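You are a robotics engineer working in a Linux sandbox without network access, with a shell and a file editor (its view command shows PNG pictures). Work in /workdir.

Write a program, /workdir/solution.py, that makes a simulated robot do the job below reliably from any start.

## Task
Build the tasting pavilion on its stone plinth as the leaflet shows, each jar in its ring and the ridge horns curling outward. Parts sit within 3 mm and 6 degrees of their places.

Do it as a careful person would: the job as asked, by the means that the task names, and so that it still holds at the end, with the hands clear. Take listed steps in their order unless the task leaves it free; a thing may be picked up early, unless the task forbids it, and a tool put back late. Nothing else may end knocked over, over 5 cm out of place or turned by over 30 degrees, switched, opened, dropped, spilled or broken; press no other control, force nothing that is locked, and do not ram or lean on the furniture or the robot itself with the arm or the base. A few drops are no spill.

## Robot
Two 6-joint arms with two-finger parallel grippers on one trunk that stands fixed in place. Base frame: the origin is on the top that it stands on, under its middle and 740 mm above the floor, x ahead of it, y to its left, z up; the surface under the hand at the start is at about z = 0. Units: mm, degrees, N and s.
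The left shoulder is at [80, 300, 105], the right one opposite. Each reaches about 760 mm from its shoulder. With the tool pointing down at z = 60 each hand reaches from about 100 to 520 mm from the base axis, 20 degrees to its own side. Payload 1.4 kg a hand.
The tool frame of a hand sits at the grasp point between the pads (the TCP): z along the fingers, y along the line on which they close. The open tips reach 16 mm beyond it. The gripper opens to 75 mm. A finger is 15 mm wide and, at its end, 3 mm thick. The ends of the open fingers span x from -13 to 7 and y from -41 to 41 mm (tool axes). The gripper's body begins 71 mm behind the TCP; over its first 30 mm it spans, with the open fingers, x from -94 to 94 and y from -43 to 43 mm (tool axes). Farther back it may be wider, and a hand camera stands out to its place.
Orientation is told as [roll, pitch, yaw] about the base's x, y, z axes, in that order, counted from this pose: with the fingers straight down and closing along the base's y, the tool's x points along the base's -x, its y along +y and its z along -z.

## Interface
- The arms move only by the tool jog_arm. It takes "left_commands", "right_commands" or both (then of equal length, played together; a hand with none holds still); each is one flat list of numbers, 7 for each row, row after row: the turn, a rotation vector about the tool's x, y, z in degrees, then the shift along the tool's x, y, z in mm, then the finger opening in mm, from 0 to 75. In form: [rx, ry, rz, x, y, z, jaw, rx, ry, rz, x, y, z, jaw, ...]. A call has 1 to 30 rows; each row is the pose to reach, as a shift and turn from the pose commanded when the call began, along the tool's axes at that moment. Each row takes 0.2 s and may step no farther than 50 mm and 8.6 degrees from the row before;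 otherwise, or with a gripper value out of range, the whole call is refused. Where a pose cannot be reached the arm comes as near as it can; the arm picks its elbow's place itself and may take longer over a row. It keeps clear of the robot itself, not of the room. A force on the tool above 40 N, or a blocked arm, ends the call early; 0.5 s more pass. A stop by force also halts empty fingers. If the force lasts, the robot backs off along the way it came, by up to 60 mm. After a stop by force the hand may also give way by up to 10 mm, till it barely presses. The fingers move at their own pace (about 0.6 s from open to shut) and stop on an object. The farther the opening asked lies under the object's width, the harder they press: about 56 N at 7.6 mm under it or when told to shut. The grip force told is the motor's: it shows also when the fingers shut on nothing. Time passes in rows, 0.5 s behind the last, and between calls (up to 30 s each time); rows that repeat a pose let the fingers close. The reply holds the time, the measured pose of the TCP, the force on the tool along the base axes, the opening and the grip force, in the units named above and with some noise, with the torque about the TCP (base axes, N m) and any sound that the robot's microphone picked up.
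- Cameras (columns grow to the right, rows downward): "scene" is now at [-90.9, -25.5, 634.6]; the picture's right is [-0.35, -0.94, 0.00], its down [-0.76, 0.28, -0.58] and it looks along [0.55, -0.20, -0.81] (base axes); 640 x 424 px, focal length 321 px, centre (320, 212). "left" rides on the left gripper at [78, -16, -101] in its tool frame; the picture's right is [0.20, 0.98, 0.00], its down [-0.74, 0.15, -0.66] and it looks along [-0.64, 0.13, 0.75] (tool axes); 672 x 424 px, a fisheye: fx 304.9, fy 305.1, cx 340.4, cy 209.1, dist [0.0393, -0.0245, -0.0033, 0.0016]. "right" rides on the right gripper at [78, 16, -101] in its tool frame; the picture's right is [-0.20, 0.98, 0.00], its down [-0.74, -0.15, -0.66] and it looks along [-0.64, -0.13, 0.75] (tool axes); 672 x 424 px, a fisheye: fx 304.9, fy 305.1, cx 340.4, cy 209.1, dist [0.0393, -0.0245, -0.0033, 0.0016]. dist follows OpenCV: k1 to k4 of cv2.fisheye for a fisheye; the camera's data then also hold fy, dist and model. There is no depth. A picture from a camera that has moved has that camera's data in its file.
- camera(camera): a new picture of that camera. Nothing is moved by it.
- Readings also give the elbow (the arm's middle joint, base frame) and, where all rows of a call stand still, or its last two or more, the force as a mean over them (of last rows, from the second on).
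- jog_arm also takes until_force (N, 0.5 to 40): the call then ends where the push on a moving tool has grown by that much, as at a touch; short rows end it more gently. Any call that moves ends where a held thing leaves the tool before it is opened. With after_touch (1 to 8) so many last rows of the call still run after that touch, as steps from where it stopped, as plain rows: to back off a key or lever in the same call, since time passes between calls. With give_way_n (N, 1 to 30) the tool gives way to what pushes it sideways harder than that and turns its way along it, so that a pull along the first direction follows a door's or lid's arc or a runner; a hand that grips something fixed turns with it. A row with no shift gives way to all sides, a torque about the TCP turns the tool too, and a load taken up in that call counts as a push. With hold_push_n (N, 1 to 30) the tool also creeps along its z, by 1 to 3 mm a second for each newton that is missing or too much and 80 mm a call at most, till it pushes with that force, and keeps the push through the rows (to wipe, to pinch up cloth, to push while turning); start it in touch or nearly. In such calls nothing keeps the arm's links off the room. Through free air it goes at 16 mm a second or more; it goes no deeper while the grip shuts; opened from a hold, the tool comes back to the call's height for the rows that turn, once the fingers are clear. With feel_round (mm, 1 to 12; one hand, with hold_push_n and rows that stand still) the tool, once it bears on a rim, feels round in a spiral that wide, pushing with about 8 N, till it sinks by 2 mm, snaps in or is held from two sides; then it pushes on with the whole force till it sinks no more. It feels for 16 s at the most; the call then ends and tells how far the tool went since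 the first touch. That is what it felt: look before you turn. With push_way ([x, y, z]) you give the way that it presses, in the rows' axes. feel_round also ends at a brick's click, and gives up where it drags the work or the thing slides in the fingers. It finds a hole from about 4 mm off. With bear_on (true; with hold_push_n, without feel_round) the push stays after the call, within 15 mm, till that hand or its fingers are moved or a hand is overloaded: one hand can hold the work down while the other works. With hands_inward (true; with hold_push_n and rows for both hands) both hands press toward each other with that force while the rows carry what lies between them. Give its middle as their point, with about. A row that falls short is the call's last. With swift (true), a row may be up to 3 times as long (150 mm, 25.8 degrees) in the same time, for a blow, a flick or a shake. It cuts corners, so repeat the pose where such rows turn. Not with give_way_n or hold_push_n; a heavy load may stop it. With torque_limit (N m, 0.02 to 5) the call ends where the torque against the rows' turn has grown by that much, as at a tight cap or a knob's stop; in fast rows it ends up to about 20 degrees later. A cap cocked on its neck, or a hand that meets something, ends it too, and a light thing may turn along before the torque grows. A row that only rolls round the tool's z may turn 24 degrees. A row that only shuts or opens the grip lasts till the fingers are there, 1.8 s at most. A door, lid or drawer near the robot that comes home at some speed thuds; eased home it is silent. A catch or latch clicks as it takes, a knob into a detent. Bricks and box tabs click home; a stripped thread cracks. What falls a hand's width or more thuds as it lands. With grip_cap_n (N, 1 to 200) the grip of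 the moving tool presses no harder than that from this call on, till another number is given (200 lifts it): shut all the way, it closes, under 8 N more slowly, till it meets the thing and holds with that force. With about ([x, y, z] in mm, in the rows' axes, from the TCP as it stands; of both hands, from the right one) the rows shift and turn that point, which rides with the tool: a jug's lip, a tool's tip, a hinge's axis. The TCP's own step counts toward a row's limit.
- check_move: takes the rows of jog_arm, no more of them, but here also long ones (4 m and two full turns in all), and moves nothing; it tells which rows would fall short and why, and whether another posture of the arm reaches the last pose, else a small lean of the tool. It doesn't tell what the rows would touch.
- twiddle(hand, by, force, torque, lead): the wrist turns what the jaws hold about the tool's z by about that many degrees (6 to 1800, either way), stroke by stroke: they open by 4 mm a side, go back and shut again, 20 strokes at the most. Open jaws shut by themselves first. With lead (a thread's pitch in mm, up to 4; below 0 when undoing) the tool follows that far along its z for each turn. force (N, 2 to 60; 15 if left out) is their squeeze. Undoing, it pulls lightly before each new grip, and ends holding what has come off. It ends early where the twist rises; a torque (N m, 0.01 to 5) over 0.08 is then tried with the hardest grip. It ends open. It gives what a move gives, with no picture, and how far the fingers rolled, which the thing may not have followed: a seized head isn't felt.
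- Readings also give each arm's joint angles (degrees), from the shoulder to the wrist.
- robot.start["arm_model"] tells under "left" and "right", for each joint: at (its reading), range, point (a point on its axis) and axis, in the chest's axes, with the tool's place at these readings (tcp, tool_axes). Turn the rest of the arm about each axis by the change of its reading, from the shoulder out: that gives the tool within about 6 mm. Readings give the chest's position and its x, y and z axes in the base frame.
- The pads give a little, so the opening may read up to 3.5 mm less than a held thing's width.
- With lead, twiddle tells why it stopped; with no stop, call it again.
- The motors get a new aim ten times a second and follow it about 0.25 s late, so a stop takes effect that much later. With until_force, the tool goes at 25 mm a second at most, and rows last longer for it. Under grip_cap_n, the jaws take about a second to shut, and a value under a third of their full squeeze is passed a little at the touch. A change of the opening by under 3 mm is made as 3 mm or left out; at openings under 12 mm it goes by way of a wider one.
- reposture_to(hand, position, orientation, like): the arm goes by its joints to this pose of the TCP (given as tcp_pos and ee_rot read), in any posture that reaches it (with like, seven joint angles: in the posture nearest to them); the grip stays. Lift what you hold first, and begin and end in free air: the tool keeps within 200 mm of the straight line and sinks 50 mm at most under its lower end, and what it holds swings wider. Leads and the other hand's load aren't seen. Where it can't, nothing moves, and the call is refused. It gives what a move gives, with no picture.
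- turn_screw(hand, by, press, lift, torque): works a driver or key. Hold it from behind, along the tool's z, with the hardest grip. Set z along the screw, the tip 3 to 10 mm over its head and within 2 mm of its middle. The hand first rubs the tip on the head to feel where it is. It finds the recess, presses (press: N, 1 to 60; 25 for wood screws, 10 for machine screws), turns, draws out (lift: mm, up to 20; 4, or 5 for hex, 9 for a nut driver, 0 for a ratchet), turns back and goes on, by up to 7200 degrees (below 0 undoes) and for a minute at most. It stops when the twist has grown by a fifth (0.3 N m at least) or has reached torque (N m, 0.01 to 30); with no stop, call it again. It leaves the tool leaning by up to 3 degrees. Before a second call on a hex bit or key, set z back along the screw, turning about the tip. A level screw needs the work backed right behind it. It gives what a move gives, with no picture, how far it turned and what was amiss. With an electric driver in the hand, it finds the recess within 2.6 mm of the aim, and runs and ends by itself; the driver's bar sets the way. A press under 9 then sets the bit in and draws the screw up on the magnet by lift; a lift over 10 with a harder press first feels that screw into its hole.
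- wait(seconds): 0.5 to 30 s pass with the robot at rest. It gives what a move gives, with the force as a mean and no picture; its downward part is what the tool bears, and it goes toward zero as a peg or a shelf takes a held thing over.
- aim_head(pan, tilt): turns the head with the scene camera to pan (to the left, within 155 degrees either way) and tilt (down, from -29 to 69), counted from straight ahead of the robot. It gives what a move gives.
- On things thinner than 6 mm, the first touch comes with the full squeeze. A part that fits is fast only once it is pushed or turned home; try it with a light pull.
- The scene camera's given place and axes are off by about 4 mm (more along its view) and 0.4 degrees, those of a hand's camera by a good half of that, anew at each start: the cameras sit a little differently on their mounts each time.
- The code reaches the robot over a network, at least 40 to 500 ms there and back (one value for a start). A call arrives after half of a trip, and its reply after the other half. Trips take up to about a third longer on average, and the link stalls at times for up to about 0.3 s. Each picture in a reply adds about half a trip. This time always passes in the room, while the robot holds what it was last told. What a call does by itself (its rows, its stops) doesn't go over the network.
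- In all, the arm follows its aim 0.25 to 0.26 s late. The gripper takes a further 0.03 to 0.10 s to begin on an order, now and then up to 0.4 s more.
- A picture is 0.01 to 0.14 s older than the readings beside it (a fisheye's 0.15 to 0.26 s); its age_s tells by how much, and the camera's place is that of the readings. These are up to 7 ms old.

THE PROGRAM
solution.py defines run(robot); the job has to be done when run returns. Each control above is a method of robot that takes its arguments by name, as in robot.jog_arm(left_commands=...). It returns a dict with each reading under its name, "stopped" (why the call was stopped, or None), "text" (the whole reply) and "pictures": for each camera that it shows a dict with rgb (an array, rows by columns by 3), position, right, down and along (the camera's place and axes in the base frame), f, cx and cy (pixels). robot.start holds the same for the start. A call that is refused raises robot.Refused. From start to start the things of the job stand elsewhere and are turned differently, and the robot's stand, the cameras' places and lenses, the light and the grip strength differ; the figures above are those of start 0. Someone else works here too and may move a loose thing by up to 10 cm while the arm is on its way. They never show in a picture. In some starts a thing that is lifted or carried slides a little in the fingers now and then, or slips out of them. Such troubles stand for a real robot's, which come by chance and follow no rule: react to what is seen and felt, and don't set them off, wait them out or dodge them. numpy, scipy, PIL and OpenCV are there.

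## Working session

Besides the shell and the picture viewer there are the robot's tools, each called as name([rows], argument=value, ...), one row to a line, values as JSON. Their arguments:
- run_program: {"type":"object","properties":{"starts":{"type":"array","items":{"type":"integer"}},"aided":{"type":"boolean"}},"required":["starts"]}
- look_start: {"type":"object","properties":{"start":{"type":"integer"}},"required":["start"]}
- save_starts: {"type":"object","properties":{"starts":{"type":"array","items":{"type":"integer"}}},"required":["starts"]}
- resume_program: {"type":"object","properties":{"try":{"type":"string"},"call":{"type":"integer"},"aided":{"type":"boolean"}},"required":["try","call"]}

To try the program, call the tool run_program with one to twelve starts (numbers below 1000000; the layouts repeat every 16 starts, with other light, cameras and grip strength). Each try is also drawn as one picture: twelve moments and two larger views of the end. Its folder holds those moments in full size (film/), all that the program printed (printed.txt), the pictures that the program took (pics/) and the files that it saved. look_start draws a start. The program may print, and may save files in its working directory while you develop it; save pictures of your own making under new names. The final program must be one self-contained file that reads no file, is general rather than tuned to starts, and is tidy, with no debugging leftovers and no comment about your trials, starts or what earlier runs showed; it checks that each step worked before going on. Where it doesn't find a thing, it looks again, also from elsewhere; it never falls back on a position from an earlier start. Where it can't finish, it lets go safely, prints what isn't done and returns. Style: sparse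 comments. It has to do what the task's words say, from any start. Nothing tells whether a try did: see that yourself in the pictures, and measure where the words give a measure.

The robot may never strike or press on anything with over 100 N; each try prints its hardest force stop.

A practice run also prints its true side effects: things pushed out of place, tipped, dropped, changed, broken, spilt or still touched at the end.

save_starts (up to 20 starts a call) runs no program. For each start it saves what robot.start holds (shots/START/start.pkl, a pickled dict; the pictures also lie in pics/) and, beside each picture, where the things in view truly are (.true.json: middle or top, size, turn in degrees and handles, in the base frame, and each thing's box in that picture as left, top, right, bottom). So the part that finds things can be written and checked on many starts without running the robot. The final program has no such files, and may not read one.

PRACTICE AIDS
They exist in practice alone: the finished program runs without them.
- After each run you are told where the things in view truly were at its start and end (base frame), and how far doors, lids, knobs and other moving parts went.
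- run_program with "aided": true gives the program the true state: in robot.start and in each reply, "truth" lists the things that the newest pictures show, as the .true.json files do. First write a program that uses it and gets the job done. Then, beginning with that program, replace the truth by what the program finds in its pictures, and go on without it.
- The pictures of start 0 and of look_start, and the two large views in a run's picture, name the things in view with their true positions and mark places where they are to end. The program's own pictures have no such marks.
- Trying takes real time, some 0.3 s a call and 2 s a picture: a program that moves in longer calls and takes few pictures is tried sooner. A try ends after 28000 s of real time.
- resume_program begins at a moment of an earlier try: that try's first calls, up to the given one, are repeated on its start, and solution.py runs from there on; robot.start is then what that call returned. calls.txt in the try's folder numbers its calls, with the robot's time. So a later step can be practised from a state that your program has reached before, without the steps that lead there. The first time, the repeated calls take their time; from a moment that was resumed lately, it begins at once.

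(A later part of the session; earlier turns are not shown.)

```bash
cd /workdir && ls -la . src dev runs && wc -l src/*.py && cat src/a_geometry.py src/b_parts.py
```

```text
.:
total 56
drwxr-xr-x  9 agent agent  4096 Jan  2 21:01 .
drwxr-xr-x 22 root  root   4096 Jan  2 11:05 ..
drwxr-xr-x  2 agent agent  4096 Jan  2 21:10 dev
-rw-r--r--  1 agent agent   618 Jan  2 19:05 mont.py
drwxr-xr-x  2 agent agent  4096 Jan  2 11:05 pics
drwxr-xr-x  7 agent agent  4096 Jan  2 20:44 runs
drwxr-xr-x 18 agent agent  4096 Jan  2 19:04 shots
-rw-r--r--  1 agent agent 13343 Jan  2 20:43 solution.py
drwxr-xr-x  2 agent agent  4096 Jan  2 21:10 src
drwxr-xr-x  3 agent agent  4096 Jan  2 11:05 start0
drwxr-xr-x  2 agent agent  4096 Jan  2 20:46 v

dev:
total 264
drwxr-xr-x 2 agent agent  4096 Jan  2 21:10 .
drwxr-xr-x 9 agent agent  4096 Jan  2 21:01 ..
-rw-r--r-- 1 agent agent  1695 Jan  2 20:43 aik.py
-rw-r--r-- 1 agent agent  4583 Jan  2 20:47 ba.py
-rw-r--r-- 1 agent agent 65611 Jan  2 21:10 built.py
-rw-r--r-- 1 agent agent  9792 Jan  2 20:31 cal0.pkl
-rw-r--r-- 1 agent agent   340 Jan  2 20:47 calx.pkl
-rw-r--r-- 1 agent agent  1403 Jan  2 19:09 cam.py
-rw-r--r-- 1 agent agent 21830 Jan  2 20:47 cams3.pkl
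-rw-r--r-- 1 agent agent  2031 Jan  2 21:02 core.py
-rw-r--r-- 1 agent agent  1910 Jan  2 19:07 e1.py
-rw-r--r-- 1 agent agent  2923 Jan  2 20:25 e2.py
-rw-r--r-- 1 agent agent   680 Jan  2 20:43 e3.py
-rw-r--r-- 1 agent agent  2853 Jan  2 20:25 ex.py
-rw-r--r-- 1 agent agent  1330 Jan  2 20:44 grip.pkl
-rw-r--r-- 1 agent agent  1881 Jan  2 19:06 kin.py
-rw-r--r-- 1 agent agent  9810 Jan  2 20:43 lib.py
-rw-r--r-- 1 agent agent   618 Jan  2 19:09 mont.py
-rw-r--r-- 1 agent agent   929 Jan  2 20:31 parts0.py
-rw-r--r-- 1 agent agent  1099 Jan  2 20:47 parts1.py
-rw-r--r-- 1 agent agent  1899 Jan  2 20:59 parts2.py
-rw-r--r-- 1 agent agent   889 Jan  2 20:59 rack.pkl
-rw-r--r-- 1 agent agent  4831 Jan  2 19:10 shape.py
-rw-r--r-- 1 agent agent   475 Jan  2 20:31 t.py
-rw-r--r-- 1 agent agent  1039 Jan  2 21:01 t10.py
-rw-r--r-- 1 agent agent  1573 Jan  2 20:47 t2.py
-rw-r--r-- 1 agent agent  1493 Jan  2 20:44 t3.py
-rw-r--r-- 1 agent agent  3185 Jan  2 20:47 t4.py
-rw-r--r-- 1 agent agent  1353 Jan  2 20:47 t5.py
-rw-r--r-- 1 agent agent   921 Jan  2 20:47 t6.py
-rw-r--r-- 1 agent agent   298 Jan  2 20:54 t7.py
-rw-r--r-- 1 agent agent   406 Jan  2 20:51 t8.py
-rw-r--r-- 1 agent agent   955 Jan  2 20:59 t9.py
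-rw-r--r-- 1 agent agent  2204 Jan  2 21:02 u1.py
-rw-r--r-- 1 agent agent   925 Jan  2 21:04 u2.py
-rw-r--r-- 1 agent agent   526 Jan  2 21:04 u3.py
-rw-r--r-- 1 agent agent   742 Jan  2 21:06 u4.py
-rw-r--r-- 1 agent agent  1254 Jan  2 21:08 u5.py
-rw-r--r-- 1 agent agent  1579 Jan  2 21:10 u6.py

runs:
total 28
drwxr-xr-x 7 agent agent 4096 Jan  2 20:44 .
drwxr-xr-x 9 agent agent 4096 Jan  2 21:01 ..
drwxr-xr-x 4 agent agent 4096 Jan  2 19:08 002_start0
drwxr-xr-x 4 agent agent 4096 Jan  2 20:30 003_start0
drwxr-xr-x 4 agent agent 4096 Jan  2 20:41 004_start0
drwxr-xr-x 4 agent agent 4096 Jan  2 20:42 005_start0
drwxr-xr-x 4 agent agent 4096 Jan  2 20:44 006_start0

src:
total 84
drwxr-xr-x 2 agent agent  4096 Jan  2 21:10 .
drwxr-xr-x 9 agent agent  4096 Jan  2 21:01 ..
-rw-r--r-- 1 agent agent  7311 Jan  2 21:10 a_geometry.py
-rw-r--r-- 1 agent agent  6389 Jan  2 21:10 b_parts.py
-rw-r--r-- 1 agent agent 10893 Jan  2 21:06 c_robot.py
-rw-r--r-- 1 agent agent 17153 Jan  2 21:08 d_vision.py
-rw-r--r-- 1 agent agent  7570 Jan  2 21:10 e_world.py
-rw-r--r-- 1 agent agent 12616 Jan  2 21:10 f_plan.py
-rw-r--r-- 1 agent agent  3679 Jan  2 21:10 g_act.py
  187 src/a_geometry.py
  121 src/b_parts.py
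  224 src/c_robot.py
  317 src/d_vision.py
  152 src/e_world.py
  242 src/f_plan.py
   82 src/g_act.py
 1325 total
"""Builds the tasting pavilion.

Models of the parts are fitted to the pictures; a Kalman filter learns the errors of the arms and
cameras from the same fits. Grips and paths are planned against those models.
Units: mm and degrees. Poses are 4x4 matrices, small motions are (shift, rotation vector).
"""
import itertools

import cv2
import numpy as np
from scipy.linalg import block_diag
from scipy.spatial import ConvexHull
from scipy.spatial.distance import cdist
from scipy.spatial.transform import Rotation

X, Y, Z = 0, 1, 2
SAME = np.eye(4)
DOWN = np.diag([-1., 1., -1., 1.])
norm = np.linalg.norm
RANDOM = np.random.default_rng(0)


class Trouble(Exception):
    pass


# ---------------------------------------------------------------- geometry

def shift(x=0., y=0., z=0.):
    p = np.stack(np.broadcast_arrays(x, y, z), -1)
    T = np.tile(SAME, p.shape[:-1] + (1, 1))
    T[..., :3, 3] = p
    return T


def turn(axis, angle):
    a = np.radians(np.asarray(angle, float))
    T = np.tile(SAME, a.shape + (1, 1))
    i, j = (axis + 1) % 3, (axis + 2) % 3
    T[..., i, i] = T[..., j, j] = np.cos(a)
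    T[..., j, i] = np.sin(a)
    T[..., i, j] = -T[..., j, i]
    return T


def inv(T):
    out = np.array(T)
    out[..., :3, :3] = np.swapaxes(T[..., :3, :3], -1, -2)
    out[..., :3, 3:] = -out[..., :3, :3] @ T[..., :3, 3:]
    return out


def carry(T, points):
    return points @ np.swapaxes(T[..., :3, :3], -1, -2) + T[..., None, :3, 3]


def place_of(T):
    return T[..., :3, 3]


def motion(d):
    d = np.asarray(d, float)
    T = shift(d[..., 0], d[..., 1], d[..., 2])
    T[..., :3, :3] = Rotation.from_rotvec(d[..., 3:], degrees=True).as_matrix()
    return T


def amount(T):
    return np.concatenate([place_of(T), Rotation.from_matrix(T[..., :3, :3]).as_rotvec(degrees=True)], -1)


def adjoint(T):
    R = T[:3, :3]
    return np.block([[R, np.radians(np.cross(place_of(T), R.T).T)], [np.zeros((3, 3)), R]])


def spread(sd, T=SAME):
    """Covariance of a small motion whose independent parts are given in the frame T."""
    A = adjoint(T) * sd
    return A @ A.T


def unit(v):
    return v / (norm(v, axis=-1, keepdims=True) + 1e-9)


def pointing(heading, tilt):
    """Tool turned from straight down toward a heading, with the camera on the lower side."""
    return turn(Z, heading) @ turn(Y, -np.asarray(tilt)) @ DOWN


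# ---------------------------------------------------------------- shapes

def rect(a, b, z, x=0., y=0.):
    return [(x + i * a / 2, y + j * b / 2, z) for i, j in ((-1, -1), (1, -1), (1, 1), (-1, 1))]


def circle(d, z, x=0., y=0., n=24):
    r = d / 2 * (1 + (np.pi / n) ** 2 / 3)
    return [(x + r * np.cos(t), y + r * np.sin(t), z) for t in np.arange(n) * 2 * np.pi / n]


def plate(outline, thick, x=0.):
    return [[(x + s * thick / 2, y, z) for y, z in outline] for s in (-1, 1)]


class Loft:
    """Rings joined by faces. The rings in `plain` show no edges; a loft of no colour doesn't show at all."""

    def __init__(self, colour, rings, caps=True, plain=(), solid=True):
        self.colour, self.rings, self.caps, self.plain = colour, np.array(rings, float), caps, plain
        self.points = self.rings.reshape(-1, 3)
        self.planes = None
        if solid:
            facets = ConvexHull(self.points).equations[:, :3]
            normals = unit(np.unique(np.vstack([facets, np.eye(3), -np.eye(3)]).round(2) + 0., axis=0))
            self.planes = normals.T, (self.points @ normals.T).max(0)
        self.low, self.high = self.points.min(0), self.points.max(0)

    def faces(self):
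        m, n = self.rings.shape[:2]
        out = [[a * n + i, a * n + (i + 1) % n, (a + 1) * n + (i + 1) % n, (a + 1) * n + i]
               for a in range(m - 1) for i in range(n)]
        return out + ([list(range(n))[::-1], list(range((m - 1) * n, m * n))] if self.caps else [])


class Shape:
    def __init__(self, lofts, gap=2.5):
        self.lofts = lofts
        self.corners = np.vstack([loft.points for loft in lofts])
        self.low, self.high = self.corners.min(0), self.corners.max(0)
        self.middle, self.radius = (self.low + self.high) / 2, norm(self.high - self.low) / 2
        triangles, colours, samples = [], [], []
        for loft in (loft for loft in lofts if loft.colour):
            V, n, sides = loft.points, loft.rings.shape[1], {}
            for face in loft.faces():
                normal = unit(np.cross(V[face], np.roll(V[face], -1, 0)).sum(0))
                for a, b in zip(face, face[1:] + face[:1]):
                    sides.setdefault((min(a, b), max(a, b)), []).append(normal)
                triangles += [V[[face[0], a, b]] for a, b in zip(face[1:], face[2:])]
                colours += [loft.colour] * (len(face) - 2)
            for (a, b), normals in sides.items():
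                if a // n in loft.plain and b // n in loft.plain:
                    continue
                count = max(1, round(norm(V[b] - V[a]) / gap))
                step = (V[b] - V[a]) / count
                samples += [(V[a] + (i + .5) * step, step, normals[0], normals[-1]) for i in range(count)]
        self.triangles = T = np.array(triangles)
        self.edge, self.along, self.left, self.right = np.array(samples).transpose(1, 0, 2)
        bend = (self.left * self.right).sum(1)
        self.sharp = (bend < .85) | (self.left == self.right).all(1)
        area = np.cross(T[:, 1] - T[:, 0], T[:, 2] - T[:, 0])
        chosen = RANDOM.choice(len(T), 400, p=norm(area, axis=1) / norm(area, axis=1).sum())
        self.skin = np.einsum('ij,ijk->ik', RANDOM.dirichlet([1.5] * 3, 400), T[chosen])
        self.facing, self.colour = unit(area[chosen]), np.array(colours)[chosen]
        cloud = np.vstack([self.corners, self.edge, self.skin])
        self.cloud = cloud[np.unique((cloud // 9).astype(int), axis=0, return_index=True)[1]]

    def hides(self, eye, points, slack):
        out = np.zeros(len(points), bool)
        far = norm(points - eye, axis=1)
        rays, centre = (points - eye) / far[:, None], self.middle - eye
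        depth = rays @ centre
        near = np.flatnonzero((centre @ centre - depth ** 2 < self.radius ** 2) & (depth - self.radius < far))
        if len(near):
            T = self.triangles - eye
            normal = np.cross(T[:, 1] - T[:, 0], T[:, 2] - T[:, 0])
            offset = (normal * T[:, 0]).sum(1)
            T, normal, offset = T[offset < 0], normal[offset < 0], offset[offset < 0]
            hit = (rays[near] @ normal.T) * (far[near, None] - slack) < offset
            for a in range(3):
                hit &= rays[near] @ np.cross(T[:, a], T[:, (a + 1) % 3]).T < 0
            out[near] = hit.any(1)
        return out

    def distance(self, points, within):
        """Distance of each point from the solid, a little short near edges and cut off at `within`."""
        out = np.array(np.broadcast_to(within, len(points)), float)
        box = np.maximum(self.low - points, points - self.high).max(1)
        near = np.flatnonzero(box < out)
        for loft in self.lofts if len(near) else ():
            if loft.planes:
                i = near[np.maximum(loft.low - points[near], points[near] - loft.high).max(1) < out[near]]
                out[i] = np.minimum(out[i], (points[i] @ loft.planes[0] - loft.planes[1]).max(1))
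        return out


# ---------------------------------------------------------------- the kit

SLAB = 20.
HALL = 12.5
SOCKETS = [(HALL + i * 48, j * 70) for i in (1, -1) for j in (-1, 1)]
POST_SEATS = [shift(25, y, 10) for y in (-90, -30, 30, 90)]
HORN_SEATS = [shift(-25, y, 10) for y in (-100, -45)]
SIGN_SEAT = shift(-28, 60, 10)
SHOULDER = 114.
EAVE, POCKET, RIDGE = 11., 48., 64.


def cup(colour, outer, mouth, z, x, y, taper=0., solid=True):
    (a, b), (c, d), (foot, top) = outer, mouth, z
    return Loft(colour, [rect(a + taper, b + taper, foot, x, y), rect(a, b, top, x, y), rect(c, d, top, x, y),
                         rect(c - 2, d - 2, top - 3, x, y), rect(c - 2, d - 2, foot, x, y)], False, (3, 4), solid)


def beam(colour, length, reach):
    holes = [Loft('hole', [circle(9, z, 0, y, 16) for z in (-.01, 12.01)], False, solid=False)
             for y in (-reach, reach)]
    return [Loft(colour, [rect(18, length, 0), rect(18, length, 12)])] + holes


def jar(colour):
    return [Loft(colour, [circle(44, 52), circle(44, 63)]),
            Loft('glass', [circle(42, 0), circle(42, 52)], plain=(1,))]


SHAPES = {name: Shape(lofts) for name, lofts in {
    'plinth': [Loft('stone', [rect(195, 250, 1), rect(195, 250, SLAB - .5)]),
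               cup('teak', (15, 100), (7.9, 93.4), (SLAB, 30), -82.5, 0)]
    + [cup('sand', (26, 26), (19.2, 19.2), (SLAB, 42), x, y, 6) for x, y in SOCKETS]
    + [Loft('gold', [circle(d, z, HALL, y) for d, z in ((54, SLAB), (54, 27), (47.5, 27), (47.5, SLAB))], False)
       for y in (-27, 27)],
    'rack': [Loft('pine', [rect(90, 250, 0), rect(90, 250, 10)]),
             cup('pine', (14, 100), (8, 94), (10, 18), *SIGN_SEAT[:2, 3])]
    + [cup('pine', (27, 27), (20, 20), (10, 30), *T[:2, 3]) for T in POST_SEATS]
    + [cup('pine', (18, 20), (12, 14), (10, 20), *T[:2, 3]) for T in HORN_SEATS],
    'leaflet': [Loft('paper', [[(-96.5, y, 0), (42, y, 265), (96.5, y, 0)] for y in (-210, 210)])],
    'red jar': jar('red'),
    'green jar': jar('green'),
    'post': [Loft('teak', [rect(16, 16, 0), rect(16, 16, SHOULDER)]),
             Loft('teak', [circle(d, z, n=12) for d, z in ((7.5, SHOULDER), (7.5, 134), (4, 138.5))], plain=(1,))],
    'long beam': beam('teak', 190, 70),
    'short beam': beam('pine', 146, 48),
    'wide roof': [Loft('tile', [rect(176, 224, EAVE), rect(176, 224, 14), rect(48, 91, 46)]),
                  cup('teak', (50, 92.5), (30, 64), (46, 61), 0, 0, solid=False)]
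    + [Loft(None, [rect(a, b, z, s * x, s * y) for z in (46, 61)])
       for a, b, x, y in ((10, 92.5, 20, 0), (50, 14, 0, 39.2)) for s in (-1, 1)],
    'steep roof': [Loft('tile', [rect(62, 104, 13), rect(62, 104, 16), rect(16, 66, 62)]),
                   Loft('teak', [rect(16, 65, 62), rect(16, 65, 74)])]
    + [Loft('hole', [rect(11, 13, z, 0, y) for z in (74.01, 64)], False, (1,), False) for y in (-24, 24)],
    'horn': [Loft('gold', plate([(-5, 0), (5, 0), (5, 12), (3, 20), (-3, 28), (-13, 33), (-17, 28),
                                 (-9, 22), (-5.5, 15)], 8))],
    'sign': [Loft('teal', plate([(-45, 0), (45, 0), (45, 38), (0, 50), (-45, 38)], 5))],
}.items()}


class Grip:
    """A pose of the tool on a part, told by where the middle of the fingertips goes."""

    def __init__(self, pad, heading, tilt, width, gap, cost, cant=0.):
        self.pose = shift(*pad) @ turn(X, cant) @ pointing(heading, tilt) @ shift(2, 0, -8)
        self.width, self.opening, self.cost = width, min(width + 2 * gap, 75.), cost


def above(floor, tilt):
    """Height of the fingertips' middle at which their lowest corner just clears a floor."""
    return floor + 2 + 8 * np.cos(np.radians(tilt)) + (9 if tilt > 0 else 11) * abs(np.sin(np.radians(tilt)))


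def beam_grips(offsets):
    return [Grip((0, y, above(0, tilt)), 90, tilt, 18, 8, abs(y) / 30 + abs(tilt - 12) / 14)
            for y in offsets for tilt in (-20, -10, 0, 10, 20, 28, 35)]


JAR_GRIPS = [Grip((0, 0, 50), 0, tilt, 44, 5, abs(tilt - 25) / 15) for tilt in (0, 15, 25, 35, 45, 52)]
GRIPS = {
    'red jar': JAR_GRIPS,
    'green jar': JAR_GRIPS,
    'post': [Grip((3 * np.sin(np.radians(tilt)), 0, z), 0, tilt, 16, 9, abs(tilt - 35) / 15 + abs(z - 85) / 20)
             for z in (72, 85, 100) for tilt in (10, 22, 35, 45, 55, 65)],
    'long beam': beam_grips((-70, -50, -25, 0, 25, 50, 70)),
    'short beam': beam_grips((-45, -22, 0, 22, 45)),
    'wide roof': [Grip((0, 39.2, above(49, tilt)), heading, tilt, 14, 8, abs(tilt - 24) / 10)
                  for heading in (0, 180) for tilt in (20, 24, 28)]
    + [Grip((0, 0, above(46, tilt)), 90, tilt, 50, 8, abs(tilt - 10) / 15) for tilt in (0, 15, 28, 38)],
    'steep roof': [Grip((0, 0, above(60, tilt)), 0, tilt, 65, 5, abs(tilt - 35) / 20) for tilt in (20, 35, 42, 50)]
    + [Grip((0, 0, above(59, tilt)), 90, tilt, 16, 9, abs(tilt - 15) / 20) for tilt in (0, 15, 30, 45, 58)],
    'horn': [Grip((0, -3, above(13, tilt)), heading, tilt, 8, 8, abs(tilt - 15) / 20)
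             for heading in (90, -90) for tilt in (0, 15, 30, 42)],
    'sign': [Grip((0, y, above(24, tilt)), 90, tilt, 5, 7, abs(tilt - 10) / 20 + abs(y) / 25)
             for y in (-20, 0, 20) for tilt in (-15, 0, 15, 28, 40)],
}
# How often a part fits onto itself in a full turn, and how far it may be tipped while it is carried.
FOLDS = {'red jar': 24, 'green jar': 24, 'post': 4, 'horn': 1}
TIPPING = {'red jar': 35, 'green jar': 35, 'wide roof': 30}


class Seat:
    """A place for a part, left by lifting it by `depth`. It may lean toward the robot on the way.

    With a `drop` it is let go that far above its place, still leaning, and slides home by itself.
    """

    def __init__(self, parent, local, depth, leans=(0,), drop=0.):
        self.parent, self.local, self.depth, self.leans, self.drop = parent, local, depth, leans, drop

    def pose(self):
        return self.parent.pose() @ self.local if self.parent else self.local

    def way(self, lean, heights):
        """Poses of the part at these heights above where it is let go."""
        heights, T = np.asarray(heights, float), self.pose()
        if self.drop:
            return T @ shift(z=self.drop) @ turn(Y, -lean) @ shift(z=heights)
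        axes = (self.parent.pose() if self.parent else SAME) * (1, 1, 1, 0) + shift(*place_of(T)) * (0, 0, 0, 1)
        return axes @ shift(z=heights) @ turn(Y, -lean * np.clip(heights / self.depth, 0, 1)) @ inv(axes) @ T
```

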